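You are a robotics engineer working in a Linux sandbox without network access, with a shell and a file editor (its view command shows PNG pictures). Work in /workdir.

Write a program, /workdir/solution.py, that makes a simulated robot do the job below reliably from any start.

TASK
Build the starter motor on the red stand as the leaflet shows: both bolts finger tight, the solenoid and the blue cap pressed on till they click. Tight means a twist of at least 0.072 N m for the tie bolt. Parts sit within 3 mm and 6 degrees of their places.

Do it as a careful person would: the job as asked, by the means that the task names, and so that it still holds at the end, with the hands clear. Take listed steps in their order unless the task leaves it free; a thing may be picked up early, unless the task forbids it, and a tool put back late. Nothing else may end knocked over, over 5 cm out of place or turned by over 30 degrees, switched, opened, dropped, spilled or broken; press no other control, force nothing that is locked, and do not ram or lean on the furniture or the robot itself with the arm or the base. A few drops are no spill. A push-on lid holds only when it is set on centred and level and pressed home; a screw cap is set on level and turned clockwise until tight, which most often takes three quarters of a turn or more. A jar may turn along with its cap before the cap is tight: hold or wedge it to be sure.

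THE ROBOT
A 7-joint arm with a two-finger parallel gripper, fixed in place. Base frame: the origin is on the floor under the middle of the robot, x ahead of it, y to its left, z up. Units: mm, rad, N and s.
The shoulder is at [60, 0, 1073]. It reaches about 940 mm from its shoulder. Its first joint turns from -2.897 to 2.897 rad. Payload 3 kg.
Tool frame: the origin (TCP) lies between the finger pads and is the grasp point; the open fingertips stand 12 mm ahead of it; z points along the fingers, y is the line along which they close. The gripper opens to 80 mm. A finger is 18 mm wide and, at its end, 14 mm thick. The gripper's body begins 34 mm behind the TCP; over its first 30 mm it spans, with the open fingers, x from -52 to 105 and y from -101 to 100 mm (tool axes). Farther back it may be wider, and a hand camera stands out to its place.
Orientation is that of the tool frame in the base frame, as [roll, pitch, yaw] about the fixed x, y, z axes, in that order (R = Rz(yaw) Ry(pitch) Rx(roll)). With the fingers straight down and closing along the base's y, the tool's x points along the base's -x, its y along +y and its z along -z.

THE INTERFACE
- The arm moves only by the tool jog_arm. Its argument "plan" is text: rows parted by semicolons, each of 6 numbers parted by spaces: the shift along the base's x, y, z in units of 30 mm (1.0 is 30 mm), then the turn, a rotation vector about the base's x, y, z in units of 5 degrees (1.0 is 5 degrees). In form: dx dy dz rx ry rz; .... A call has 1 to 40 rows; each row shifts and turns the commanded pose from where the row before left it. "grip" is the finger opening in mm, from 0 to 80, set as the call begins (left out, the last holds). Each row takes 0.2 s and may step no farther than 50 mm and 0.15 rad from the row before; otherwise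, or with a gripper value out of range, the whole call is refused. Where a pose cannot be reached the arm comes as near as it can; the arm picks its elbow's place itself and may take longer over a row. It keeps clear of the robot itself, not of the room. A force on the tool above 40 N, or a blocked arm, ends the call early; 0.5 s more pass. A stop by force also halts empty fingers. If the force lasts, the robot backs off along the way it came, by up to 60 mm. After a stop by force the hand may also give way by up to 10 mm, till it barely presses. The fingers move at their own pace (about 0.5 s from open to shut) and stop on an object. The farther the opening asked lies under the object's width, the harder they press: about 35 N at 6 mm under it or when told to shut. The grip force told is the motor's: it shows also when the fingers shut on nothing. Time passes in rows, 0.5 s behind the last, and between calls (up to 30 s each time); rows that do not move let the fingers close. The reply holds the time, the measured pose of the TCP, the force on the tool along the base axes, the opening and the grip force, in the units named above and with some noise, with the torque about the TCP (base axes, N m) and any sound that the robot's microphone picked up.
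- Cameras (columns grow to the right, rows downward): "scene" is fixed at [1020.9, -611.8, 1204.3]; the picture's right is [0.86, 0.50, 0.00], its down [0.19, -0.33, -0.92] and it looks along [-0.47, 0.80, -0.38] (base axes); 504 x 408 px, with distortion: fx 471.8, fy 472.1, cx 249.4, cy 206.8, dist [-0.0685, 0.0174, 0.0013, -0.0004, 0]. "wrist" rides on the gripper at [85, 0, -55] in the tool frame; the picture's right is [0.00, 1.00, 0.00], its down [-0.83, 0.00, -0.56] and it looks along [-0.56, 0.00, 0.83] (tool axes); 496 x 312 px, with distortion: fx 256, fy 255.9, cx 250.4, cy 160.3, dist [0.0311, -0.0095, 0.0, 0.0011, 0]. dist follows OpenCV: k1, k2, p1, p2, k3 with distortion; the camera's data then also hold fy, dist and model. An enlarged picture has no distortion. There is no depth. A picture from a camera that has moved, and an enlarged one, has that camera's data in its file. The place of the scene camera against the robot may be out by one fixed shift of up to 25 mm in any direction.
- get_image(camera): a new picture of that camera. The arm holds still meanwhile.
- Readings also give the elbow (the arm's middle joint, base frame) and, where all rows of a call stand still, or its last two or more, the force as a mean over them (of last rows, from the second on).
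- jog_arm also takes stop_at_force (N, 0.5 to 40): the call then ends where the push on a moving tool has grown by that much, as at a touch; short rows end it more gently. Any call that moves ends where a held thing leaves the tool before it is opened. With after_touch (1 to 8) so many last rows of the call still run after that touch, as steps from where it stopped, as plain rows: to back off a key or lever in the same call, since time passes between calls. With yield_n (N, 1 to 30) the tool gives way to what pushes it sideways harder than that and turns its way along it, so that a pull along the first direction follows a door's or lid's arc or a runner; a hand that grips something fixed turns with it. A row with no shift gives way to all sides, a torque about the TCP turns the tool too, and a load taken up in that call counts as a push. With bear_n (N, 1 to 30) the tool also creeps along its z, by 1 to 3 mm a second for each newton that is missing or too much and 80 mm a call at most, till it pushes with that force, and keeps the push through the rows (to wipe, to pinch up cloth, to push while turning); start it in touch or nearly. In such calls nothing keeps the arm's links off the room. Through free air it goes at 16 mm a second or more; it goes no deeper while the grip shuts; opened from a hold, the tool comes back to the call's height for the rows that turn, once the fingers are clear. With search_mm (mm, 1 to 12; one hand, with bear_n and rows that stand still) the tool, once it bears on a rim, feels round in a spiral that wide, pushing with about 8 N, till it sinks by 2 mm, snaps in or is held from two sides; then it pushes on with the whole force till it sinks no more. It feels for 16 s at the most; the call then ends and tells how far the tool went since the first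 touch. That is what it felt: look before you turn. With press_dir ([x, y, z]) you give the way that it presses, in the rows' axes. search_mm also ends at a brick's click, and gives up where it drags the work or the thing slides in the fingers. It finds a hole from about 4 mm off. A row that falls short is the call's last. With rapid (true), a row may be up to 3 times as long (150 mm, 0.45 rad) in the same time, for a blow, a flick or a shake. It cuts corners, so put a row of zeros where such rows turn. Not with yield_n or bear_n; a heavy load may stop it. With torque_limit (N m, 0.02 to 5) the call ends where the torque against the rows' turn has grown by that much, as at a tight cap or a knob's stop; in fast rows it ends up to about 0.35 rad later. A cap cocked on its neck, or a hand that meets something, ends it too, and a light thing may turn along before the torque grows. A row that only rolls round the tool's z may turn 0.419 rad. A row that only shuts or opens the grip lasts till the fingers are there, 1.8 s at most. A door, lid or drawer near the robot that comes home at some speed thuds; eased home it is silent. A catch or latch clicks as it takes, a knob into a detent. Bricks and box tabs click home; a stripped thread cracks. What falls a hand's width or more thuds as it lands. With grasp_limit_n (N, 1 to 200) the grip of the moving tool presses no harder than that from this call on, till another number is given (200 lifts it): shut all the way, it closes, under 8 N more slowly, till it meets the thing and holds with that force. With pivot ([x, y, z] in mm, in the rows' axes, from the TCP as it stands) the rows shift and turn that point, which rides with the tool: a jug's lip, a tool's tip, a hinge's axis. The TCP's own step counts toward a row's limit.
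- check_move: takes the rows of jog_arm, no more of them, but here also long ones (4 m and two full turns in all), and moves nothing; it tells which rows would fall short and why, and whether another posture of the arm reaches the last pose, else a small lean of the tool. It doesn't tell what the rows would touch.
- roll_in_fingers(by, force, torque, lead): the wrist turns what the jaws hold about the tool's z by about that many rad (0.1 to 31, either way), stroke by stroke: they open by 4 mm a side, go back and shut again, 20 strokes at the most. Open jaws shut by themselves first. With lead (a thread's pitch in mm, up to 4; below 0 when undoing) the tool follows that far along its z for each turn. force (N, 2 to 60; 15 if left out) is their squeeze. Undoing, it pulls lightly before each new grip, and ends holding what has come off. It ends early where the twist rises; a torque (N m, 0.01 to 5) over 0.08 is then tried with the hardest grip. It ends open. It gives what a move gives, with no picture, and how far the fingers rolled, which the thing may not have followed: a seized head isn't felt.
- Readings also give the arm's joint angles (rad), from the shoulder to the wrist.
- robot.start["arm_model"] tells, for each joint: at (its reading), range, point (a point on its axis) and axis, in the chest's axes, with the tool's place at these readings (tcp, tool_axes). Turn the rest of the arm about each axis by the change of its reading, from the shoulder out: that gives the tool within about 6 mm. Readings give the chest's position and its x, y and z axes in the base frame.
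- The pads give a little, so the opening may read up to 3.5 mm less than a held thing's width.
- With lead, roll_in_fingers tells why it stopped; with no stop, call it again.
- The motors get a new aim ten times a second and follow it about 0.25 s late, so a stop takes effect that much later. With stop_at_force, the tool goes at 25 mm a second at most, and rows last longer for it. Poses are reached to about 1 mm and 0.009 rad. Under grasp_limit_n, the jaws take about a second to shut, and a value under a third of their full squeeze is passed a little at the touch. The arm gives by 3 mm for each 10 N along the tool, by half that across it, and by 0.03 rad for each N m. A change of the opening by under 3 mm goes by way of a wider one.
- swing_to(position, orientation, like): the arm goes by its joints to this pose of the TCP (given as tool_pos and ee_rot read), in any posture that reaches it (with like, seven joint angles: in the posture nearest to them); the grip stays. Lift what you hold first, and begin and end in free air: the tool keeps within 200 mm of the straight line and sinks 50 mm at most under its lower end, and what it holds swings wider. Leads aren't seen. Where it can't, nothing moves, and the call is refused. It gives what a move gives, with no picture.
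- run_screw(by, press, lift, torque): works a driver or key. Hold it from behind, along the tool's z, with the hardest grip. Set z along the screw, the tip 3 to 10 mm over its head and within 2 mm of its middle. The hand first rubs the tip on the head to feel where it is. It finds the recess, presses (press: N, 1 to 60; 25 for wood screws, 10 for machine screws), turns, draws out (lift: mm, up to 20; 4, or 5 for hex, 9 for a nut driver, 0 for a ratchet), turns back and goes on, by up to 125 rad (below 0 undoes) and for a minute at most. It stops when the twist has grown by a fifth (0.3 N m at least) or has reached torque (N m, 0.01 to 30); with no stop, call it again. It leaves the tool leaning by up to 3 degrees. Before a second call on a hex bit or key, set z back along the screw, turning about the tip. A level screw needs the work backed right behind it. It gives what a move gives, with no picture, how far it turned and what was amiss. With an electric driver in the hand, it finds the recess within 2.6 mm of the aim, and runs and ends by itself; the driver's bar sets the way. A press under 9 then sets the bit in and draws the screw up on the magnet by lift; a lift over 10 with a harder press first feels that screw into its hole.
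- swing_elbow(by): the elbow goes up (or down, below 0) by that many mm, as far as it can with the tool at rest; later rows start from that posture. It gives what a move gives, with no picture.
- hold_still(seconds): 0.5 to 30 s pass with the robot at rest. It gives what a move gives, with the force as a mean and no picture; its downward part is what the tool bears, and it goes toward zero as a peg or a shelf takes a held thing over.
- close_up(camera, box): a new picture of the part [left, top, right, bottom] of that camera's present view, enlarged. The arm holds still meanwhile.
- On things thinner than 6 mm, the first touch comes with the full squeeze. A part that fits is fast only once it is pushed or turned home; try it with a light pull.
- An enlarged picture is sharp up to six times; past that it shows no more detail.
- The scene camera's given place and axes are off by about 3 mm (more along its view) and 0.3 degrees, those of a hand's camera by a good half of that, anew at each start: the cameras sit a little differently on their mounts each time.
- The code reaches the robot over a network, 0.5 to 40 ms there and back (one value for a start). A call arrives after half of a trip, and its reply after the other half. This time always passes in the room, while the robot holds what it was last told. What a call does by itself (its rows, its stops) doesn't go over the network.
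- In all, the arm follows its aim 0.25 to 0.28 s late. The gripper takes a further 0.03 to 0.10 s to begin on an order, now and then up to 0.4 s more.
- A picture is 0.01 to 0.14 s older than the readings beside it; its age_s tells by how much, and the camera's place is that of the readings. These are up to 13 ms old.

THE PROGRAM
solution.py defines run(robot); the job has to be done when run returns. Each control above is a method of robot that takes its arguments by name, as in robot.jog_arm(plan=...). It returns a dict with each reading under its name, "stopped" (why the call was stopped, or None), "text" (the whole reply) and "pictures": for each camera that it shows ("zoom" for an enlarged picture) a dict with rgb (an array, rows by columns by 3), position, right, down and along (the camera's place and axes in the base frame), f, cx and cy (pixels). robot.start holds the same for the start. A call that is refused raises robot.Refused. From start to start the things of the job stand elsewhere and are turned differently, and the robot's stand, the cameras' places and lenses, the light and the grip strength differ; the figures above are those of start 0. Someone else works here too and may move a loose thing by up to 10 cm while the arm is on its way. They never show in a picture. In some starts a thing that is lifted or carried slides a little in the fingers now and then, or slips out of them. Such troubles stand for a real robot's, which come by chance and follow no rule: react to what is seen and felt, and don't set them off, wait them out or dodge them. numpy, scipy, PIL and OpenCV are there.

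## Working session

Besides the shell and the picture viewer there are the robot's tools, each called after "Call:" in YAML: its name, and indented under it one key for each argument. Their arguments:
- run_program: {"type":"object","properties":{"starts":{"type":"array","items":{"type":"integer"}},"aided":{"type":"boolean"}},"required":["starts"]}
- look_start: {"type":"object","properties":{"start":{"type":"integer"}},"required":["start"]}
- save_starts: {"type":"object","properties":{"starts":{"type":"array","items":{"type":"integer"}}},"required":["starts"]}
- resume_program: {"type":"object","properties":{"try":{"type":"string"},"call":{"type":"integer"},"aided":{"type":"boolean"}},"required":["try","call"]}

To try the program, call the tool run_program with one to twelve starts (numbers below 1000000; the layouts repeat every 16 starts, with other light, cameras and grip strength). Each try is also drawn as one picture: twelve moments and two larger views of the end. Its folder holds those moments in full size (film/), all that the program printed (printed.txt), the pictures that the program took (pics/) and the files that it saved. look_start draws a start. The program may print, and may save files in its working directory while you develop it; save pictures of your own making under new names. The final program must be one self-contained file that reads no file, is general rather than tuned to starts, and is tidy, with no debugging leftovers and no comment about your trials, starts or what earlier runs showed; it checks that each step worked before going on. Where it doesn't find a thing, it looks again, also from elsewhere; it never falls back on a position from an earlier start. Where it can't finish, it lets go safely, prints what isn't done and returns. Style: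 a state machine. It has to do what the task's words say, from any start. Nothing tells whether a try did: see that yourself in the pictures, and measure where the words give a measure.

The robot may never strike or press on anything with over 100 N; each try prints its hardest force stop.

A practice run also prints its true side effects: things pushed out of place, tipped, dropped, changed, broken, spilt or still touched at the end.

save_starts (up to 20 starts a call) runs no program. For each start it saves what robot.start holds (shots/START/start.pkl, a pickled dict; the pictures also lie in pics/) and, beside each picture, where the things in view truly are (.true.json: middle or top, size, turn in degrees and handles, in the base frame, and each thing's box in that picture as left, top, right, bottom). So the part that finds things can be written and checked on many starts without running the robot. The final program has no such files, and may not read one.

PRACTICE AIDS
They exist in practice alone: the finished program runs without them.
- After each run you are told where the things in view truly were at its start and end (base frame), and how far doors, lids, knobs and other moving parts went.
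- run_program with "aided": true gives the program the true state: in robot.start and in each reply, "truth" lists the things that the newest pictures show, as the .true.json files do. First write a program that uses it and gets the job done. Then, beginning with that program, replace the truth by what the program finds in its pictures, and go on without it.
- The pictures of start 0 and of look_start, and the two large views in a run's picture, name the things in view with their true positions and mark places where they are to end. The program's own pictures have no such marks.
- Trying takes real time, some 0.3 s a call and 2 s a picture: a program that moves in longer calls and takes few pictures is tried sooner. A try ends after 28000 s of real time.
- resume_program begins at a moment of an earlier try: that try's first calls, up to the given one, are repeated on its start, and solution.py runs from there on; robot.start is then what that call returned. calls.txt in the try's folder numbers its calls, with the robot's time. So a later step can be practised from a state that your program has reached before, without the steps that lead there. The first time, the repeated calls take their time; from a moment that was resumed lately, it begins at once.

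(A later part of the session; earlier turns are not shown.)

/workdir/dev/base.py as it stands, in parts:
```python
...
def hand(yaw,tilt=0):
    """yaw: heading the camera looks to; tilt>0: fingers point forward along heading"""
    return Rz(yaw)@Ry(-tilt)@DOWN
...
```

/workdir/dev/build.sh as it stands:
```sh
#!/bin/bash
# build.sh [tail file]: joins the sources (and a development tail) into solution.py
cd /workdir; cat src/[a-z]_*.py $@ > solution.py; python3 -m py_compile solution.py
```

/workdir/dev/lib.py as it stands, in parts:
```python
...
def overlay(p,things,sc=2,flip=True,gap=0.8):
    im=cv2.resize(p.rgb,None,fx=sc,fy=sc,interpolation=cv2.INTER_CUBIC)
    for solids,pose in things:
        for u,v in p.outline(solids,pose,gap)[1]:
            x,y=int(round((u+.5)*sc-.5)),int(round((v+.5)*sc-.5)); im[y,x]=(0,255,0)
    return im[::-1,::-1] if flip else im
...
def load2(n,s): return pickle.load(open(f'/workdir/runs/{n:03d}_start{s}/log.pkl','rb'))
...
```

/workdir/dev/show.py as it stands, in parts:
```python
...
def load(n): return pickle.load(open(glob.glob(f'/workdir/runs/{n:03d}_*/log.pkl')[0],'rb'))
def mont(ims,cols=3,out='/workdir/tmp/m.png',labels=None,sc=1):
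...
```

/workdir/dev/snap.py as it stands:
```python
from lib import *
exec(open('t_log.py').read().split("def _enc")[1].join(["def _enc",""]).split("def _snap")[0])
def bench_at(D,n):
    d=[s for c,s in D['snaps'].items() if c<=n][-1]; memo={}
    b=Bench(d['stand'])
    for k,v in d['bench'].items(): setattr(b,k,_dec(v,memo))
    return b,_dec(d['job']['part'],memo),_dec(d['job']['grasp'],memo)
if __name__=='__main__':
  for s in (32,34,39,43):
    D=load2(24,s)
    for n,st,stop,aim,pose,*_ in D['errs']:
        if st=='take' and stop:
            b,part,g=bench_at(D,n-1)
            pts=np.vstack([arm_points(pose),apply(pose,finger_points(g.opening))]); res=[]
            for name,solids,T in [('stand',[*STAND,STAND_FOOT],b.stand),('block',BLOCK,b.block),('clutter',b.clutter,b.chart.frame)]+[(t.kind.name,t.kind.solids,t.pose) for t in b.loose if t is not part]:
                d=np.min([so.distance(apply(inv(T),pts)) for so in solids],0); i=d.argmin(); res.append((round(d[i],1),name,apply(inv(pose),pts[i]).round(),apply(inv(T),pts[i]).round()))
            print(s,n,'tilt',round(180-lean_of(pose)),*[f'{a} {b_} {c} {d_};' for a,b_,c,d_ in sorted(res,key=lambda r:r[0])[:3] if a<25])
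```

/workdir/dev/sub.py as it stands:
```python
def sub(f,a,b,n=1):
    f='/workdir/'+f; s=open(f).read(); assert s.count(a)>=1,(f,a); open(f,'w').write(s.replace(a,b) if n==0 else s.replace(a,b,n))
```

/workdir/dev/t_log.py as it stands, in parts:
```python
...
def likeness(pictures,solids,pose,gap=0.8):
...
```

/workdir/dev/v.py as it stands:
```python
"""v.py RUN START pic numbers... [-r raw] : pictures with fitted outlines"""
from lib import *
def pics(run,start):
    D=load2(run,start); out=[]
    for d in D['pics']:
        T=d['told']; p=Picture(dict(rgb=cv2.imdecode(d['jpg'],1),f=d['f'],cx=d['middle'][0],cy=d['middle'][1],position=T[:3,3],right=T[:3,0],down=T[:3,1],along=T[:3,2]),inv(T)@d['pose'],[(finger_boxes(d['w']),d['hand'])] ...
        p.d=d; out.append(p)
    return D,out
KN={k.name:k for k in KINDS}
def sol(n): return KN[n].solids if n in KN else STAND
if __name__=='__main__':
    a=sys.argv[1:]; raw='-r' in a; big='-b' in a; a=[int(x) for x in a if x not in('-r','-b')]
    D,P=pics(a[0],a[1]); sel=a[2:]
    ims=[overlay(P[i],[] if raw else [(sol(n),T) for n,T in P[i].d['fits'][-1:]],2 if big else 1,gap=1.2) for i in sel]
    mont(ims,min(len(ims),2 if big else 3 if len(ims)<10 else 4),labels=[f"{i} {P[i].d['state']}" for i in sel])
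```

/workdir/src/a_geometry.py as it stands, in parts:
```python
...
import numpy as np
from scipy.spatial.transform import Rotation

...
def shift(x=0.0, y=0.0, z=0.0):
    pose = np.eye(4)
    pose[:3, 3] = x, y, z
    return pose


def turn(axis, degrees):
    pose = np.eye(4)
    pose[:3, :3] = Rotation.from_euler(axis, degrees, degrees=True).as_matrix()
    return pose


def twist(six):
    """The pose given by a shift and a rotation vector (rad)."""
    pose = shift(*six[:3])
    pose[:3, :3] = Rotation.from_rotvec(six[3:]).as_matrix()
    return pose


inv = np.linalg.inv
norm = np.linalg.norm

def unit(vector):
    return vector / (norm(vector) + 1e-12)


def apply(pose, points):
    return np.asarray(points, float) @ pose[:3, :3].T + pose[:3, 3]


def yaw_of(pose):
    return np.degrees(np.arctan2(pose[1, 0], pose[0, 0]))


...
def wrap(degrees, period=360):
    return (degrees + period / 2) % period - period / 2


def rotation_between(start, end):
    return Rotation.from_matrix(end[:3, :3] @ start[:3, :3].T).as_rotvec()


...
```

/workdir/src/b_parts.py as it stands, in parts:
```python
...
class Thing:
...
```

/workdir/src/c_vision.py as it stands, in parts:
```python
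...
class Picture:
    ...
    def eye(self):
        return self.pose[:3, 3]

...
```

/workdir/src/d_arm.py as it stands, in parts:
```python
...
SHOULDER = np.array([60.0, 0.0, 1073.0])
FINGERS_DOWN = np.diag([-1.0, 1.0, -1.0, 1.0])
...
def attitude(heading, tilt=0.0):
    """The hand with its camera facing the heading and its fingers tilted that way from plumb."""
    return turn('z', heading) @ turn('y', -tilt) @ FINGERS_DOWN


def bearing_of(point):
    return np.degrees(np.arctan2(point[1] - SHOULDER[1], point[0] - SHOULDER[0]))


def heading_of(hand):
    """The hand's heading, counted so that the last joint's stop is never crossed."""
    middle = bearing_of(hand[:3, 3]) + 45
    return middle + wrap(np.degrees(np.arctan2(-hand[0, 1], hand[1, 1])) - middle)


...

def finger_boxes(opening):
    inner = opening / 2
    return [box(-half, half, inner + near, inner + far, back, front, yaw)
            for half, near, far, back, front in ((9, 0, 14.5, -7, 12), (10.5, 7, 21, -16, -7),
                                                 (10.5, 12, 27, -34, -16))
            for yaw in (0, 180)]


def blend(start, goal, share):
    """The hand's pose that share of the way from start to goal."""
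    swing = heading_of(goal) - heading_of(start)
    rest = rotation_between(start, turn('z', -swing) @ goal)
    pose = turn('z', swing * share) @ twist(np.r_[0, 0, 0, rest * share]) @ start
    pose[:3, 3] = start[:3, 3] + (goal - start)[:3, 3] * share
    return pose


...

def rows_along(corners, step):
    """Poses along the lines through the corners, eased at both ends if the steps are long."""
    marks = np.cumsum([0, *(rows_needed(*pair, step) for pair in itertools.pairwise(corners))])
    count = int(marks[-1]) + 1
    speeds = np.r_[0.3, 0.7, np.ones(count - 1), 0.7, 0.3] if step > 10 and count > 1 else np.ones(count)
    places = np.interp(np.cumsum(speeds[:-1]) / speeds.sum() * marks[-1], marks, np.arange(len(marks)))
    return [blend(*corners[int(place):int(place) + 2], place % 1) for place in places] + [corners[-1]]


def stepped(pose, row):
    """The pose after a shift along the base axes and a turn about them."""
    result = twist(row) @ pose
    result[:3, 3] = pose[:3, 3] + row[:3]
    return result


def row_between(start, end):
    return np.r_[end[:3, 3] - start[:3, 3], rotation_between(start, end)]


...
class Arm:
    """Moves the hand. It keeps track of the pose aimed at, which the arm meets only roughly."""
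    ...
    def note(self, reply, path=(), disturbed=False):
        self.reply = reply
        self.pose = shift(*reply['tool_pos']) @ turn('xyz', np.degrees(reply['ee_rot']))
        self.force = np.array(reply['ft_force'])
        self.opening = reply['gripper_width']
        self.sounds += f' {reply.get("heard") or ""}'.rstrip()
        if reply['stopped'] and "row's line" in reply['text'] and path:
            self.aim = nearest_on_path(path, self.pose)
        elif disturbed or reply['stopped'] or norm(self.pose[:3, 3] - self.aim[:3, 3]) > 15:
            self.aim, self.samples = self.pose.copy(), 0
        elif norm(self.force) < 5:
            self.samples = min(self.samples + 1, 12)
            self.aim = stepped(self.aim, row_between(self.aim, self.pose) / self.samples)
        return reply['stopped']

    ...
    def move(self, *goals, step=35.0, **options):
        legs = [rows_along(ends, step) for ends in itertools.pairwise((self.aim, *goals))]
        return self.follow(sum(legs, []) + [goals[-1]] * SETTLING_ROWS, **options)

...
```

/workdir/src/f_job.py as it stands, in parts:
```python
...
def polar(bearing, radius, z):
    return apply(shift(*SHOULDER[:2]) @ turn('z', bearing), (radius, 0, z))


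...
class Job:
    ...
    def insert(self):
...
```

```bash
cd /workdir/dev; cat > q.py <<'E'
from v import *
for r,s in ((24,35),(23,25),(23,4),(23,17)):
    D,P=pics(r,s); print('==',s)
    for i,p in enumerate(P):
        if p.d['state']=='check_grip' and P[i-1].d['state']=='take':
            a=P[i-1]; n,Ta=a.d['fits'][-1]; k=KN[n]; Tb=p.d['fits'][-1][1]
            A=inv(a.d['hand'])@Thing(k,Ta).neck; B=inv(p.d['hand'])@Thing(k,Tb).neck
            d=np.r_[(B-A)[:3,3],np.degrees(rotation_between(A,B))]
            la,lb=likeness([a],k.solids,Ta),likeness([p],k.solids,Tb)
            if abs(d).max()>0.9 or lb<0.7*la: print(i,n,d.round(1),round(la,2),round(lb,2),len(p.d['fits']))
E
python3 q.py
```

```text
== 35
16 planet carrier [-0.1 -0.2 -0.  -0.   0.  -2.8] 0.63 0.61 1
28 planet gear [-0.1 -0.1 -0.1  0.  -0.  -0.6] 0.68 0.28 2
== 25
34 planet gear [-1.5  0.4 -0.  -0.1  0.  -0.1] 0.58 0.56 2
64 field yoke [ 0.4 -0.6  4.9  0.1  0.2  0. ] 0.72 0.67 2
== 4
28 planet gear [ 0.1  0.1  0.1 -0.  -0.   0.2] 0.66 0.27 2
34 planet gear [-0.1  0.1 -0.1 -0.   0.  -0.1] 0.63 0.32 2
46 bearing disc [-1.1  0.5  0.9 -0.2  0.1 -0. ] 0.82 0.7 2
64 brush ring [-4.1  0.2  2.8 -0.  -2.7 -0.3] 0.55 0.42 2
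116 solenoid can [-2.5  0.3  1.  -0.2  0.1  0.2] 0.82 0.69 2
== 17
28 planet gear [ 0.  -0.   0.  -0.   0.   0.4] 0.66 0.26 2
82 rear bracket [-0.1  0.2  0.1  0.   0.1  0.2] 0.67 0.45 2
88 rear bracket [-0.5  0.1 -0.1  0.2  0.3 -0. ] 0.68 0.47 2
```

```bash
cd /workdir/dev; cat > q.py <<'E'
from v import *
ims=[];lab=[]
for r,s,i in ((23,25,64),(23,4,64),(23,4,116),(23,4,46),(23,25,34),(23,4,28)):
    D,P=pics(r,s)
    for j in (i-1,i):
        p=P[j]; ims.append(overlay(p,[(sol(n),T) for n,T in p.d['fits'][-1:]],1,gap=1.2)[:,60:440]); lab.append(f'{s} {j}')
mont(ims,4,labels=lab)
E
python3 q.py
```

```text
(no output)
```

View /workdir/tmp/m.png

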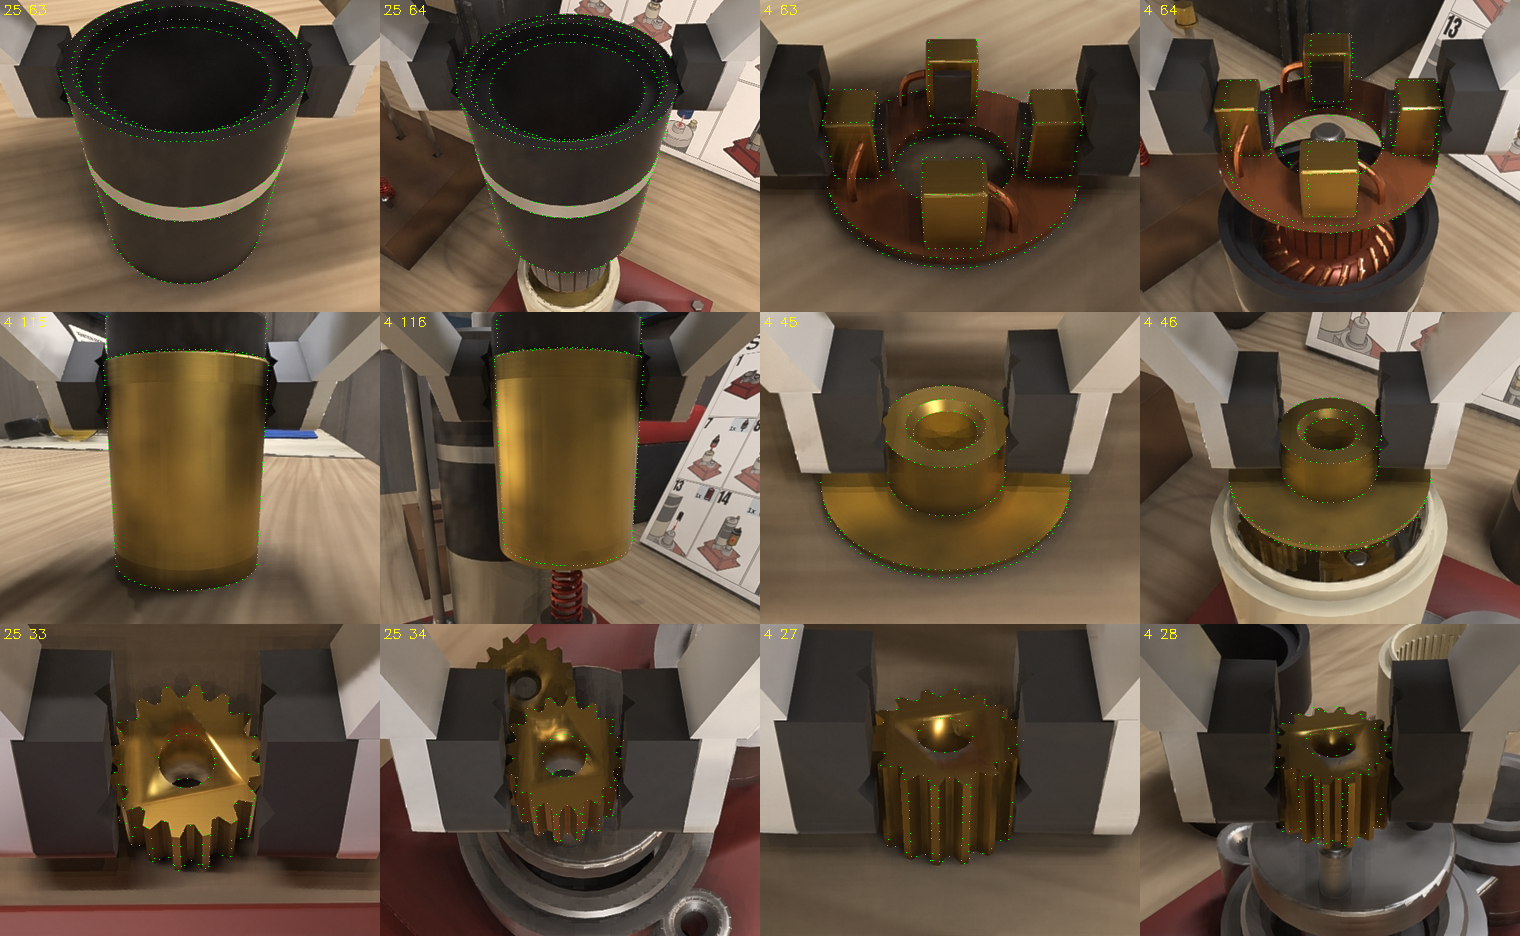

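```bash
cd /workdir && cp -r src tmp/src_v1 && python3 - <<'E'
s=open('src/d_arm.py').read()
a=s.index('def heading_of'); b=s.index('def finger_boxes'); c=s.index('def blend'); d=s.index('def stepped')
new1='''def coordinates(hand):
    """The hand's place, its lean as a level rotation vector, and its heading.

    The heading is counted so that the last joint's stop is never crossed.
    """
    x, y, z = hand[:3, 2]
    lean = np.array([y, -x, 0]) * np.arctan2(np.hypot(x, y), -z) / (np.hypot(x, y) + 1e-12)
    middle = bearing_of(hand[:3, 3]) + 45
    heading = yaw_of(twist(np.r_[0, 0, 0, -lean]) @ hand @ FINGERS_DOWN)
    return np.r_[hand[:3, 3], np.degrees(lean[:2]), middle + wrap(heading - middle)]


def hand_at(place):
    return twist(np.r_[place[:3], np.radians(place[3:5]), 0]) @ attitude(place[5])


def heading_of(hand):
    return coordinates(hand)[5]


def posture(hand):
    """The likeliest posture of the arm at this pose of the hand.

    Returns the frame of the wrist joint (x up the forearm, y to its left), and the room
    that is left to the nearest limit, in mm or degrees; below 0 the pose is out of reach.
    """
    across, along = hand[:3, 1], hand[:3, 2]
    last = bearing_of(hand[:3, 3]) - heading_of(hand) + np.arange(-90, 91, 3)
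    left = np.outer(np.cos(np.radians(last)), across) + np.outer(np.sin(np.radians(last)), hand[:3, 0])
    offset = np.cross(left, along)
    wrist = apply(hand, (0, 0, -207)) + 88 * offset
    span, home = norm(SHOULDER - wrist, axis=1), unit(SHOULDER - wrist)
    up = unit((0, 0, 1) - home * home[:, 2:])
    side = np.cross(home, up)
    angle = np.arccos(np.clip((span ** 2 + 393 ** 2 - 327 ** 2) / (2 * span * 393), -1, 1)) + 0.21
    on_home, on_up, on_side = ((left * axis).sum(1) for axis in (home, up, side))
    sine = -on_home / np.tan(angle) / np.hypot(on_up, on_side)
    swivel = np.arcsin(np.clip(sine, -1, 1)) - np.arctan2(on_up, on_side)
    elbow = up * np.cos(swivel)[:, None] + side * np.sin(swivel)[:, None]
    forearm = home * np.cos(angle)[:, None] + elbow * np.sin(angle)[:, None]
    roll = np.degrees(np.arccos(np.clip((np.cross(home, elbow) * left).sum(1), -1, 1)))
    bend = np.degrees(np.arctan2((forearm * offset).sum(1), -forearm @ along))
    room = np.min([713 - span, span - 230, 50 - abs(np.degrees(swivel)), 140 - roll, bend + 26, 170 - bend,
                   last + 198, 108 - last, 100 * (1 - abs(sine))], 0)
    best = np.argmin(SWIVEL * np.degrees(swivel) ** 2 + roll ** 2 + 1000 * np.maximum(3 - room, 0))
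    frame = shift(*wrist[best])
    frame[:3, :3] = np.column_stack([forearm[best], left[best], np.cross(forearm[best], left[best])])
    return frame, room[best]


SWIVEL = 3


def reach_left(hand):
    return posture(hand)[1]


'''
new2='''def rows_along(corners, step):
    """Poses along the lines through the corners, eased at both ends if the steps are long."""
    places = np.array([coordinates(corner) for corner in corners])
    ways = np.diff(places, axis=0)
    rows = np.maximum(norm(ways[:, :3], axis=1) / step, (norm(ways[:, 3:5], axis=1) + abs(ways[:, 5])) / 6.5)
    marks = np.r_[0, np.cumsum(rows + 1e-6)]
    count = int(marks[-1]) + 1
    speeds = np.r_[0.3, 0.7, np.ones(count - 1), 0.7, 0.3] if step > 10 and count > 1 else np.ones(count)
    return [hand_at(place) for place in interp1d(marks / marks[-1], places, axis=0)(
        np.minimum(np.cumsum(speeds) / speeds.sum(), 1))]


'''
s=s[:a]+new1+s[b:c]+new2+s[d:]
open('src/d_arm.py','w').write(s)
import sys; sys.path.insert(0,'dev')
from sub import sub
sub('src/a_geometry.py','vector / (norm(vector) + 1e-12)','vectors / (norm(vectors, axis=-1, keepdims=True) + 1e-12)')
sub('src/a_geometry.py','def unit(vector)','def unit(vectors)')
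sub('src/a_geometry.py','from scipy.spatial','from scipy.interpolate import interp1d\nfrom scipy.spatial')
sub('src/a_geometry.py','''def turn(axis, degrees):
    pose = np.eye(4)
    pose[:3, :3] = Rotation.from_euler(axis, degrees, degrees=True).as_matrix()
    return pose
''','''def turn(axis, degrees):
    i, j = {'x': (1, 2), 'y': (2, 0), 'z': (0, 1)}[axis]
    cos, sin = np.cos(np.radians(degrees)), np.sin(np.radians(degrees))
    pose = np.eye(4)
    pose[i, i], pose[i, j], pose[j, i], pose[j, j] = cos, -sin, sin, cos
    return pose
''')
sub('src/d_arm.py',"""        self.pose = shift(*reply['tool_pos']) @ turn('xyz', np.degrees(reply['ee_rot']))""","""        roll, pitch, yaw = np.degrees(reply['ee_rot'])
        self.pose = shift(*reply['tool_pos']) @ turn('z', yaw) @ turn('y', pitch) @ turn('x', roll)""")
E
cat > dev/t_x.py <<'E'

def run(robot):
    import pickle
    arm=Arm(robot); out=[]; rng=np.random.default_rng(0)
    def plan(path):
        rows = [row_between(*pair) / np.repeat((30, np.radians(5)), 3) for pair in itertools.pairwise(path)]
        return '; '.join(' '.join(f'{value:.5f}' for value in row) for row in rows)
    arm.move(shift(*polar(40,550,1100))@attitude(40))
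    for i in range(260):
        b=rng.uniform(0,80); a=rng.uniform(0,2*np.pi); L=rng.uniform(0,90 if i%2 else 50)
        c=np.r_[polar(b,rng.uniform(400,880),rng.uniform(750,900)),L*np.cos(a),L*np.sin(a),b+rng.uniform(-120,210)]
        g=hand_at(c)
        if reach_left(g)<-25: continue
        c0=coordinates(arm.aim); c1=c.copy(); c1[2]=1000
        path=[hand_at(x) for x in np.linspace(c0,c1,25)]+[g]
        r=robot.check_move(plan=plan(path)); out.append(('check',g,r['text']))
        if len(out)<2: print({k:str(v)[:300] for k,v in r.items()})
    for i in range(90):
        b=rng.uniform(20,60); a=rng.uniform(0,2*np.pi); L=rng.uniform(20,90)
        g=hand_at(np.r_[polar(b,rng.uniform(480,600),1010),L*np.cos(a),L*np.sin(a),b+rng.uniform(-100,190)])
        if reach_left(g)<0 or posture(g)[0][2,3]<1000: continue
        arm.move(shift(*g[:3,3])@attitude(heading_of(g))); arm.move(g); out.append(('move',g,arm.reply['text'],arm.pose,arm.reply['joint angles']))
    pickle.dump(out,open('log.pkl','wb'))
E
dev/build.sh dev/t_x.py; cd dev; cat > kin.py <<'E'
from snap import *
import pickle,lib
M=pickle.load(open('/workdir/shots/0/start.pkl','rb'))['arm_model']
def fk(q):
    T=shift(z=1072.8); out=[]
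    for a,p,ax,v in zip(M['at'],M['point'],M['axis'],q):
        out.append((apply(T,p),T[:3,:3]@ax)); T=T@shift(*p)@twist(np.r_[0,0,0,unit(np.array(ax))*(v-a)])@shift(*-np.array(p))
    return out
def err(pose,q):
    J=fk(q); F,room=posture(pose)
    return norm(J[4][0]-F[:3,3]),np.degrees(np.arccos(abs(J[4][1]@F[:3,0]).clip(0,1))),np.degrees(np.arccos((J[5][1]@F[:3,1]).clip(-1,1))),-room
if __name__=='__main__':
  E=[(e[4],e[7]) for s in (32,34,35,39,40,42,43,44) for e in load2(24,s)['errs'] if e[1] in('take','insert')]
  for w in (1,3,10):
    lib.SWIVEL=w; t=time.time()
    print(w,np.percentile([err(*e) for e in E],[50,90,100],axis=0).ravel(),(time.time()-t)/len(E))
E
python3 kin.py
```

```text
1 [ 23.14   8.58  14.97 -46.03  50.94  16.21  33.74 -17.43  72.61  32.29  48.46  -9.16] 0.0005263538225322751
3 [ 21.84   7.67  14.25 -47.66  47.06  16.21  31.25 -17.44  75.76  32.29  50.55  -9.12] 0.0005191668832837549
10 [ 21.31   7.35  13.87 -48.2   50.7   16.21  33.2  -17.47  92.05  32.29  62.55  -6.51] 0.0005212303594494543
```

Call:
run_program:
  starts: [4]
  aided: true

```text
start 4: the program ran to its end; ended at 719 s after 365 calls; force stops 0; side effects: none; picture: runs/025_start4/film.png
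truly, at the start (base frame, mm): pinion drive middle [279.0, 438.0, 770.0], turned 33.0 degrees; planet carrier middle [109.0, 668.0, 772.0], turned -124.0 degrees; planet gear middle [192.0, 336.0, 746.0], turned 162.0 degrees; planet gear middle [457.0, 586.0, 746.0], turned 75.0 degrees; planet gear middle [242.0, 394.0, 746.0], turned 163.0 degrees; ring gear middle [555.0, 389.0, 762.0], turned 144.0 degrees; bearing disc middle [485.0, 235.0, 746.0], turned 152.0 degrees; rewound armature middle [229.0, 682.0, 822.0], turned -45.0 degrees; field yoke middle [519.0, 477.0, 774.0], turned -45.0 degrees; brush ring middle [626.0, 46.0, 748.0], turned 52.0 degrees; rear bracket middle [320.0, 257.0, 754.0], turned -49.0 degrees; solenoid core middle [522.0, 309.0, 768.0], turned 20.0 degrees; return spring middle [255.0, 595.0, 802.0], turned -68.0 degrees; tie bolt middle [270.0, 643.0, 818.0], turned -45.0 degrees; tie bolt middle [303.0, 610.0, 818.0], turned -45.0 degrees; solenoid can middle [516.0, 112.0, 781.0], turned -178.0 degrees
truly, at the end (base frame, mm): pinion drive middle [279.0, 438.0, 770.0], turned 33.0 degrees; planet carrier middle [109.0, 668.0, 772.0], turned -124.0 degrees; planet gear middle [192.0, 336.0, 746.0], turned 162.0 degrees; planet gear middle [457.0, 586.0, 746.0], turned 75.0 degrees; planet gear middle [242.0, 394.0, 746.0], turned 163.0 degrees; ring gear middle [555.0, 389.0, 762.0], turned 144.0 degrees; bearing disc middle [485.0, 235.0, 746.0], turned 152.0 degrees; rewound armature middle [229.0, 682.0, 822.0], turned -45.0 degrees; field yoke middle [519.0, 477.0, 774.0], turned -45.0 degrees; brush ring middle [626.0, 46.0, 748.0], turned 52.0 degrees; rear bracket middle [320.0, 257.0, 754.0], turned -49.0 degrees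; solenoid core middle [522.0, 309.0, 768.0], turned 20.0 degrees; return spring middle [255.0, 595.0, 802.0], turned -68.0 degrees; tie bolt middle [270.0, 643.0, 818.0], turned -45.0 degrees; tie bolt middle [303.0, 610.0, 818.0], turned -45.0 degrees; solenoid can middle [516.0, 112.0, 781.0], turned -178.0 degrees
{'stopped': 'None', 'text': 'every row is in reach', 'every row is in reach': '', 'truth': "[{'name': 'pinion drive', 'centre': [279.0, 438.0, 770.0], 'size': [38.0, 38.0, 60.0], 'yaw': 33.0, 'tilt': 0, 'foot_top_z': [740.0, 800.0]}, {'name': 'planet carrier', 'centre': [109.0, 668.0, 772.0], 'size': [42.0, 42.0, 65.0], 'yaw': -124.0, 'tilt': 0, 'foot_top_z': [740.0, 805.0]}, {'name': 'pla", 'pictures': '{}'}
```

```bash
cd /workdir && ls && ls src dev tmp runs | head -150 && wc -l src/*.py tmp/src_v1/*.py
```

```text
__pycache__
dev
pics
runs
shots
solution.py
src
start0
tmp
dev:
base.py
build.sh
cal.py
cal6.pkl
cal6_0.99.pkl
cal6_1.0.pkl
cal6_1.01.pkl
cal6b.pkl
cal8_0.pkl
cal8_12.pkl
cal8_13.pkl
cal8_2.pkl
cal8_3.pkl
cal8_4.pkl
cal8_6.pkl
cal8_7.pkl
dims.py
kin.py
l.sh
lib.py
maps.py
mont.py
q.py
rect.py
resume.py
s.sh
sheet.py
show.py
snap.py
sub.py
t1.py
t2.py
t3.py
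t_collect.py
t_log.py
t_settle.py
t_stand.py
t_survey.py
t_x.py
v.py
world.py

runs:
002_start1
003_start7
004_start1
005_start1
006_start1
007_start1
008_start0
008_start12
008_start13
008_start2
008_start3
008_start4
008_start6
008_start7
009_start3
010_start3
011_start3
012_start3
012_start4
012_start5
012_start8
013_start3
013_start4
014_start4
015_start4
016_start4
017_start4
018_start4
019_start4
020_start4
021_start4
022_start4
023_start17
023_start25
023_start4
024_start32
024_start33
024_start34
024_start35
024_start37
024_start38
024_start39
024_start40
024_start42
024_start43
024_start44
024_start45
025_start4

src:
a_geometry.py
b_parts.py
c_vision.py
d_arm.py
e_bench.py
f_job.py

tmp:
m.png
m2.png
sheet_scene0.png
sheet_scene1.png
sheet_wrist0.png
sheet_wrist1.png
src_v1
   225 src/a_geometry.py
   152 src/b_parts.py
   265 src/c_vision.py
   199 src/d_arm.py
   258 src/e_bench.py
   360 src/f_job.py
   222 tmp/src_v1/a_geometry.py
   152 tmp/src_v1/b_parts.py
   265 tmp/src_v1/c_vision.py
   183 tmp/src_v1/d_arm.py
   258 tmp/src_v1/e_bench.py
   360 tmp/src_v1/f_job.py
  2899 total
```

```bash
cd /workdir && cat src/a_geometry.py src/b_parts.py
```

```text
"""Builds the starter motor on the red stand, as a state machine.

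The parts are known by their shapes. Their outlines are fitted to the edges in the hand
camera's pictures: on the bench, in the fingers and once more on the motor.
Units are mm, N and s; angles are in degrees unless a name or comment says rad.
A pose is a 4 x 4 matrix in the base frame.
"""
import itertools
from collections import Counter
from dataclasses import dataclass
from functools import cache, cached_property

import cv2
import numpy as np
from scipy.interpolate import interp1d
from scipy.spatial.transform import Rotation


# ---------------------------------------------------------------------------- geometry

def shift(x=0.0, y=0.0, z=0.0):
    pose = np.eye(4)
    pose[:3, 3] = x, y, z
    return pose


def turn(axis, degrees):
    i, j = {'x': (1, 2), 'y': (2, 0), 'z': (0, 1)}[axis]
    cos, sin = np.cos(np.radians(degrees)), np.sin(np.radians(degrees))
    pose = np.eye(4)
    pose[i, i], pose[i, j], pose[j, i], pose[j, j] = cos, -sin, sin, cos
    return pose


def twist(six):
    """The pose given by a shift and a rotation vector (rad)."""
    pose = shift(*six[:3])
    pose[:3, :3] = Rotation.from_rotvec(six[3:]).as_matrix()
    return pose


inv = np.linalg.inv
norm = np.linalg.norm


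def unit(vectors):
    return vectors / (norm(vectors, axis=-1, keepdims=True) + 1e-12)


def apply(pose, points):
    return np.asarray(points, float) @ pose[:3, :3].T + pose[:3, 3]


def yaw_of(pose):
    return np.degrees(np.arctan2(pose[1, 0], pose[0, 0]))


def lean_of(pose):
    return np.degrees(np.arccos(np.clip(pose[2, 2], -1, 1)))


def wrap(degrees, period=360):
    return (degrees + period / 2) % period - period / 2


def rotation_between(start, end):
    return Rotation.from_matrix(end[:3, :3] @ start[:3, :3].T).as_rotvec()


def line_points(start, end, gap):
    """Points along a line, each followed by the line's direction."""
    start, end = np.asarray(start, float), np.asarray(end, float)
    length = norm(end - start)
    count = max(1, round(length / gap))
    points = start + (end - start) * ((np.arange(count) + 0.5) / count)[:, None]
    return np.hstack([points, np.tile((end - start) / length, (count, 1))])


def circle(radius, z):
    a = np.arange(16) * np.pi / 8
    return np.c_[radius * np.cos(a), radius * np.sin(a), z + 0 * a]


class Lathe:
    """A solid of revolution about an upright axis, given by its (radius, height) section."""
    CELL = 0.1

    def __init__(self, *section, at=(0, 0)):
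        self.section, self.at = np.array(section, float), np.array(at, float)
        self.radius, self.top = self.section.max(0)
        self.foot = self.section[:, 1].min()

    @cached_property
    def filled(self):
        corners = np.round((self.section - (0, self.foot)) / self.CELL).astype(np.int32) + (0, 1)
        cells = np.zeros(corners.max(0)[::-1] + 2, np.uint8)
        return cv2.erode(cv2.fillPoly(cells, [corners], 1), np.ones((3, 3))) > 0

    def contains(self, points):
        rows = (points[..., 2] - self.foot) / self.CELL + 1.5
        columns = np.hypot(points[..., 0] - self.at[0], points[..., 1] - self.at[1]) / self.CELL
        height, width = self.filled.shape
        return self.filled[np.clip(rows, 0, height - 1).astype(int),
                           np.minimum(columns + 0.5, width - 1).astype(int)]

    @cached_property
    def shoulders(self):
        """The corners of the section that no other corner both overtops and outreaches."""
        return np.array([corner for corner in self.section if (self.section >= corner).all(1).sum() == 1])

    def distance(self, points):
        """The distance from the solid, with its hollows filled."""
        radii, heights = norm(points[..., :2] - self.at, axis=-1), points[..., 2]
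        outside = np.min([np.maximum(radii - r, heights - z) for r, z in self.shoulders], 0)
        return np.maximum(outside, self.foot - heights)

    def hulls(self):
        """Sets of points whose convex hulls make up the solid."""
        return [np.vstack([circle(r, self.foot), circle(r, z)]) + (*self.at, 0) for r, z in self.shoulders]

    def edges(self, eye, gap):
        found = []
        bearing = np.arctan2(*(eye[:2] - self.at)[::-1])
        distance = norm(eye[:2] - self.at)
        for (r, z), (next_r, next_z) in zip(self.section, np.roll(self.section, -1, 0)):
            if r == 0:
                continue
            a = np.linspace(0, 2 * np.pi, max(16, round(2 * np.pi * r / gap)), endpoint=False)
            cos, sin, zero = np.cos(a), np.sin(a), 0 * a
            found.append(np.c_[r * cos, r * sin, z + zero, -sin, cos, zero])
            if r == next_r and distance > r:
                for side in (-1, 1):
                    a = bearing + side * np.arccos(r / distance)
                    x, y = r * np.cos(a), r * np.sin(a)
                    found.append(line_points((x, y, z), (x, y, next_z), gap))
        return np.vstack(found) + (*self.at, 0, 0, 0, 0)


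class Cog(Lathe):
    """A spur gear with a bore."""

    def __init__(self, teeth, bore, root, tip, height):
        super().__init__((bore, 0), (root + 0.1, 0), (root + 0.1, height), (bore, height))
        self.radius, self.bore, self.blank = tip, rod(bore, 0, height), rod(tip - 0.4, 0, height)
        self.shoulders = np.array([(tip, height)])
        a = (np.arange(teeth)[:, None] + (-0.35, -0.12, 0.12, 0.35)).ravel() * 2 * np.pi / teeth
        self.corners = np.c_[np.cos(a), np.sin(a)] * np.tile((root, tip, tip, root), teeth)[:, None]

    def edges(self, eye, gap):
        found = [self.bore.edges(eye, gap)]
        if norm(eye) > 350:     # too far to see the teeth
            return np.vstack([*found, self.blank.edges(eye, gap)])
        for a, b in zip(self.corners, np.roll(self.corners, -1, 0)):
            found += [line_points((*a, z), (*b, z), gap) for z in (self.foot, self.top)]
            if a @ eye[:2] > 0.86 * self.radius * norm(eye[:2]):
                found.append(line_points((*a, self.foot), (*a, self.top), gap))
        return np.vstack(found)


class Prism:
    """An upright solid on a convex polygon whose corners run anticlockwise."""

    def __init__(self, corners, foot, top):
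        self.corners, self.foot, self.top = np.array(corners, float), foot, top
        sides = np.roll(self.corners, -1, 0) - self.corners
        self.normals = sides[:, ::-1] * (1, -1) / norm(sides, axis=1)[:, None]
        self.offsets = (self.normals * self.corners).sum(1)

    def contains(self, points):
        return self.distance(points) < -0.1

    def distance(self, points):
        beside = (points[..., :2] @ self.normals.T - self.offsets).max(-1)
        return np.maximum(beside, np.maximum(self.foot - points[..., 2], points[..., 2] - self.top))

    def hulls(self):
        return [np.array([(*corner, z) for corner in self.corners for z in (self.foot, self.top)])]

    def edges(self, eye, gap):
        found = []
        for a, b in zip(self.corners, np.roll(self.corners, -1, 0)):
            found += [line_points((*a, z), (*b, z), gap) for z in (self.foot, self.top)]
            found.append(line_points((*a, self.foot), (*a, self.top), gap))
        return np.vstack(found)


def box(x0, x1, y0, y1, foot, top, yaw=0):
    corners = np.array([(x0, y0), (x1, y0), (x1, y1), (x0, y1)])
    return Prism(corners @ turn('z', yaw)[:2, :2].T, foot, top)


def hexagon(across_flats, foot, top, at=(0, 0), yaw=0):
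    a = np.radians(yaw + np.arange(0, 360, 60))
    return Prism(np.c_[np.cos(a), np.sin(a)] * across_flats / np.sqrt(3) + at, foot, top)


def rod(radius, foot, top, at=(0, 0)):
    return Lathe((0, foot), (radius, foot), (radius, top), (0, top), at=at)


RAY_STEPS = np.r_[0.4, 0.8, np.arange(1.5, 30, 1.0), np.arange(30, 130, 2.5)]


def hidden(solids, points, eye):
    """Which of the points the solids hide from the eye (all in one frame)."""
    rays = (eye - points) / norm(eye - points, axis=1)[:, None]
    samples = points[:, None] + rays[:, None] * RAY_STEPS[:, None]
    result = np.zeros(len(points), bool)
    for solid in solids:
        result[~result] = solid.contains(samples[~result]).any(1)
    return result


def outline(solids, eye, gap, screens=()):
    """The points of the solids' edges that the eye sees, and the edges' directions there.

    screens lists other things that may hide them, as (solids, pose in the solids' frame).
    """
    edges = np.vstack([solid.edges(eye, gap) for solid in solids])
    for others, pose in ((solids, np.eye(4)), *screens):
        back = inv(pose)
        edges = edges[~hidden(others, apply(back, edges[:, :3]), apply(back, eye))]
    return edges[:, :3], edges[:, 3:]


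# ---------------------------------------------------------------------------- the things

BENCH_HEIGHT = 740      # nominal; the stand's fit gives the true height
SOLENOID_X = 56
LUG_Y = 37
BOLT_PITCH = 1.0
PINS = [tuple(apply(turn('z', a), (14.3, 0, 0))[:2]) for a in (90, 210, 330)]

# The stand's frame: on the bench under the motor's axis, x towards the solenoid.
STAND = [
    Lathe((19.4, 50), (31, 50), (31, 72), (26, 72), (26, 75.8), (24.8, 77), (21.5, 77), (19.4, 74.9)),
    Lathe((11.4, 54.4), (23, 54.4), (23, 72), (15, 72), (15, 75.9), (14, 77), (12.6, 77), (11.4, 75.7),
          at=(SOLENOID_X, 0)),
    *[Lathe((3.3, 50), (8.2, 50), (8.2, 72), (5.6, 72), (3.3, 69.7), at=(0, y)) for y in (-LUG_Y, LUG_Y)],
    box(-48.3, 91, -54.2, 54.2, 44, 49.8)]
STAND_FOOT = box(-63.2, 106, -68, 68, 0, 6)

# The wooden block's frame: on the bench under the armature's hole.
BOLT_HOLES = (54, 102)
BLOCK = [box(-38, 131.8, -96, 27, 0, 52), box(-13.8, 13.8, -80, -52.4, 51.9, 52.1),
         box(53, 67, -73, -59, 51.9, 52.1), rod(3, 52, 64, (102, -66))]

STEEL, BRASS, CREAM = (-0.1, -0.12), (-0.02, 0.24), (-0.04, 0.01)
COPPER, RED, BLUE = (0.16, 0.04), (0.5, -0.05), (-0.48, -0.6)


@dataclass(eq=False)
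class Kind:
    """A kind of part. Its frame lies on its axis, at its foot."""
    name: str
    solids: list
    width: float            # where it is gripped
    tips: float             # the fingertips stay above this height
    hue: tuple              # against that of the bench
    entry: float            # this far above its place it begins to engage
    period: float = 0       # it looks the same again after this turn; 0 if it is round
    keyed: bool = False     # the leaflet shows how it is to be turned
    flats: tuple = ()       # directions along which the fingers must close
    marks: tuple = ()       # circles (radius, height) by which it is told from afar
    rests_at: float = 0     # the height of its foot while it waits in the wooden block

    @property
    def height(self):
        return max(solid.top for solid in self.solids)

    @property
    def radius(self):
        return max(norm(s.at) + s.radius for s in self.solids if isinstance(s, Lathe))


PINION = Kind(
    'pinion drive',
    [Lathe((0, 18), (18.9, 18), (18.9, 35.8), (17.4, 37.4), (12, 37.4), (12, 59.9), (7.8, 59.9),
           (6.4, 58.3), (6.4, 20), (0, 20))],
    width=24, tips=48.5, hue=STEEL, entry=47, marks=((12, 60), (7.2, 59), (18.9, 35)))
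CARRIER = Kind(
    'planet carrier',
    [Lathe((0, 0), (5.1, 0), (6, 1.1), (6, 46.1), (20.9, 46.1), (20.9, 53.3), (20.2, 54), (0, 54)),
     *[Lathe((0, 54), (3, 54), (3, 63.8), (1.9, 64.9), (0, 64.9), at=pin) for pin in PINS]],
    width=42, tips=41.5, hue=STEEL, entry=47, period=120, keyed=True, marks=((20.9, 53),))
PLANET = Kind(
    'planet gear', [Cog(16, 3.3, 7.85, 9.3, 12)],
    width=18.5, tips=2, hue=BRASS, entry=11, period=22.5, marks=((8.6, 12), (8.8, 2), (3.3, 12)))
RING = Kind(
    'ring gear',
    [Lathe((23.8, 0), (30, 0), (30, 39.8), (25.8, 39.8), (25.8, 43.4), (24.9, 44.9), (23.8, 44.9))],
    width=60, tips=22, hue=CREAM, entry=38, marks=((30, 40), (23.8, 45), (25.8, 41)))
DISC = Kind(
    'bearing disc',
    [Lathe((5.6, 0), (23.3, 0), (23.3, 2), (11, 2), (11, 13), (6.9, 13), (5.6, 11.5))],
    width=22, tips=7.8, hue=BRASS, entry=7, marks=((23.3, 2), (11, 13), (6.2, 12)))
ARMATURE = Kind(
    'armature',
    [Lathe((0, 30.3), (20.9, 30.3), (20.9, 66), (12, 75), (12, 92), (4, 92), (4, 108), (3, 109), (0, 109))],
    width=24, tips=77.5, hue=COPPER, entry=25, marks=((20.9, 66), (12, 92), (3.7, 108)), rests_at=27)
YOKE = Kind(
    'field yoke',
    [Lathe((21.9, 0), (29.9, 0), (29.9, 39.2), (29.9, 45.2), (29.9, 67.8), (27.3, 67.8), (26.3, 66.8),
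           (26.3, 63), (21.9, 63))],
    width=60, tips=54, hue=STEEL, entry=62, marks=((29.9, 68), (26.6, 67), (21.9, 63)))
BRUSHES = Kind(
    'brush ring',
    [Lathe((12.55, 0.2), (25.85, 0.2), (25.85, 2.9), (12.55, 2.9)),
     *[box(14.5, 23.5, -5, 5, 3, 16, yaw) for yaw in (45, 135, 225, 315)]],
    width=47, tips=6.5, hue=COPPER, entry=16, period=90, keyed=True, flats=(45, 135), marks=((25.9, 2), (12.5, 3)))
BRACKET = Kind(
    'rear bracket',
    [Lathe((4.25, 0), (30, 0), (30, 16.3), (28.5, 18), (11, 18), (11, 27.8), (10, 29), (4.25, 29)),
     *[Lathe((3.4, 11.4), (7.8, 11.4), (7.8, 17.7), (4.7, 17.7), (3.4, 16.4), at=(0, y))
       for y in (-LUG_Y, LUG_Y)]],
    width=22, tips=19.3, hue=STEEL, entry=28, period=180, keyed=True, flats=tuple(np.arange(0, 180, 22.5)), marks=((30, 16), (10.7, 28), (4.3, 29)))
BOLT = Kind(
    'tie bolt',
    [rod(6, 136, 137.1), hexagon(10, 137, 146, yaw=30), rod(2.45, 0, 136.2)],
    width=10, tips=138, hue=BRASS, entry=137, period=60, flats=(0, 60, 120), marks=((6, 136), (5.3, 146)), rests_at=5)
CORE = Kind(
    'solenoid core',
    [Lathe((0, 0), (10.2, 0), (11, 0.8), (11, 7.5), (11, 10.4), (11, 42.5), (9.7, 44), (3, 44), (3, 54.7),
           (1.9, 56), (0, 56))],
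    width=22, tips=26, hue=STEEL, entry=23, marks=((10.8, 43), (3, 55), (11, 1)))
SPRING = Kind(
    'return spring', [Lathe((4.4, 0.5), (5.8, 0.5), (5.8, 20), (4.4, 20))],
    width=12, tips=4, hue=RED, entry=12, marks=((5.8, 20), (5.8, 10), (5.8, 1)), rests_at=52)
CAN = Kind(
    'solenoid can',
    [Lathe((0, 0), (21.9, 0), (21.9, 56.2), (20.8, 56.7), (20.8, 66), (20.3, 67), (0, 67)),
     *[solid for y in (-11, 11) for solid in (rod(3.3, 71, 82, (0, y)), hexagon(11, 67, 71, (0, y), 90))]],
    width=44, tips=37, hue=STEEL, entry=48, period=180, keyed=True, flats=tuple(range(0, 180, 18)), marks=((20.8, 67), (21.9, 56), (21.9, 0)))
CAP = Kind(
    'blue cap', [Lathe((0, 0), (13.4, 0), (13.4, 12.8), (12.5, 14), (0, 14))],
    width=27, tips=2, hue=BLUE, entry=11, marks=((13.2, 13.5),))
KINDS = (PINION, CARRIER, PLANET, RING, DISC, ARMATURE, YOKE, BRUSHES, BRACKET, BOLT, CORE, SPRING, CAN, CAP)


@dataclass(eq=False)
class Thing:
    kind: Kind
    pose: np.ndarray
    score: float = 0.0

    @property
    def middle(self):
        return apply(self.pose, (0, 0, self.kind.height / 2))

    @property
    def neck(self):
        """The thing's frame, raised to where it is gripped."""
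        return self.pose @ shift(z=self.kind.tips + 4)

    def bounds(self, margin):
        """Points around the thing, that far off it."""
        radius = self.kind.radius + margin
        return apply(self.pose, np.vstack([circle(radius, z) for z in (-margin / 2, self.kind.height + margin / 2)]))


@dataclass
class Step:
    kind: Kind
    seat: tuple             # where the part's foot belongs, in the stand's frame
    fastening: str = ''
    proud: float = 0        # it rests this much higher before it is fastened


LEAFLET = [
    Step(PINION, (0, 0, 30)), Step(CARRIER, (0, 0, 44)), *[Step(PLANET, (*pin, 98)) for pin in PINS],
    Step(RING, (0, 0, 72)), Step(DISC, (0, 0, 110)), Step(ARMATURE, (0, 0, 98)), Step(YOKE, (0, 0, 112)),
    Step(BRUSHES, (0, 0, 175)), Step(BRACKET, (0, 0, 180)),
    *[Step(BOLT, (0, y, 61.7), 'screw', 6) for y in (LUG_Y, -LUG_Y)],
    Step(CORE, (SOLENOID_X, 0, 54.4)), Step(SPRING, (SOLENOID_X, 0, 98.4)),
    Step(CAN, (SOLENOID_X, 0, 72), 'press'), Step(CAP, (0, 0, 199), 'press')]
```

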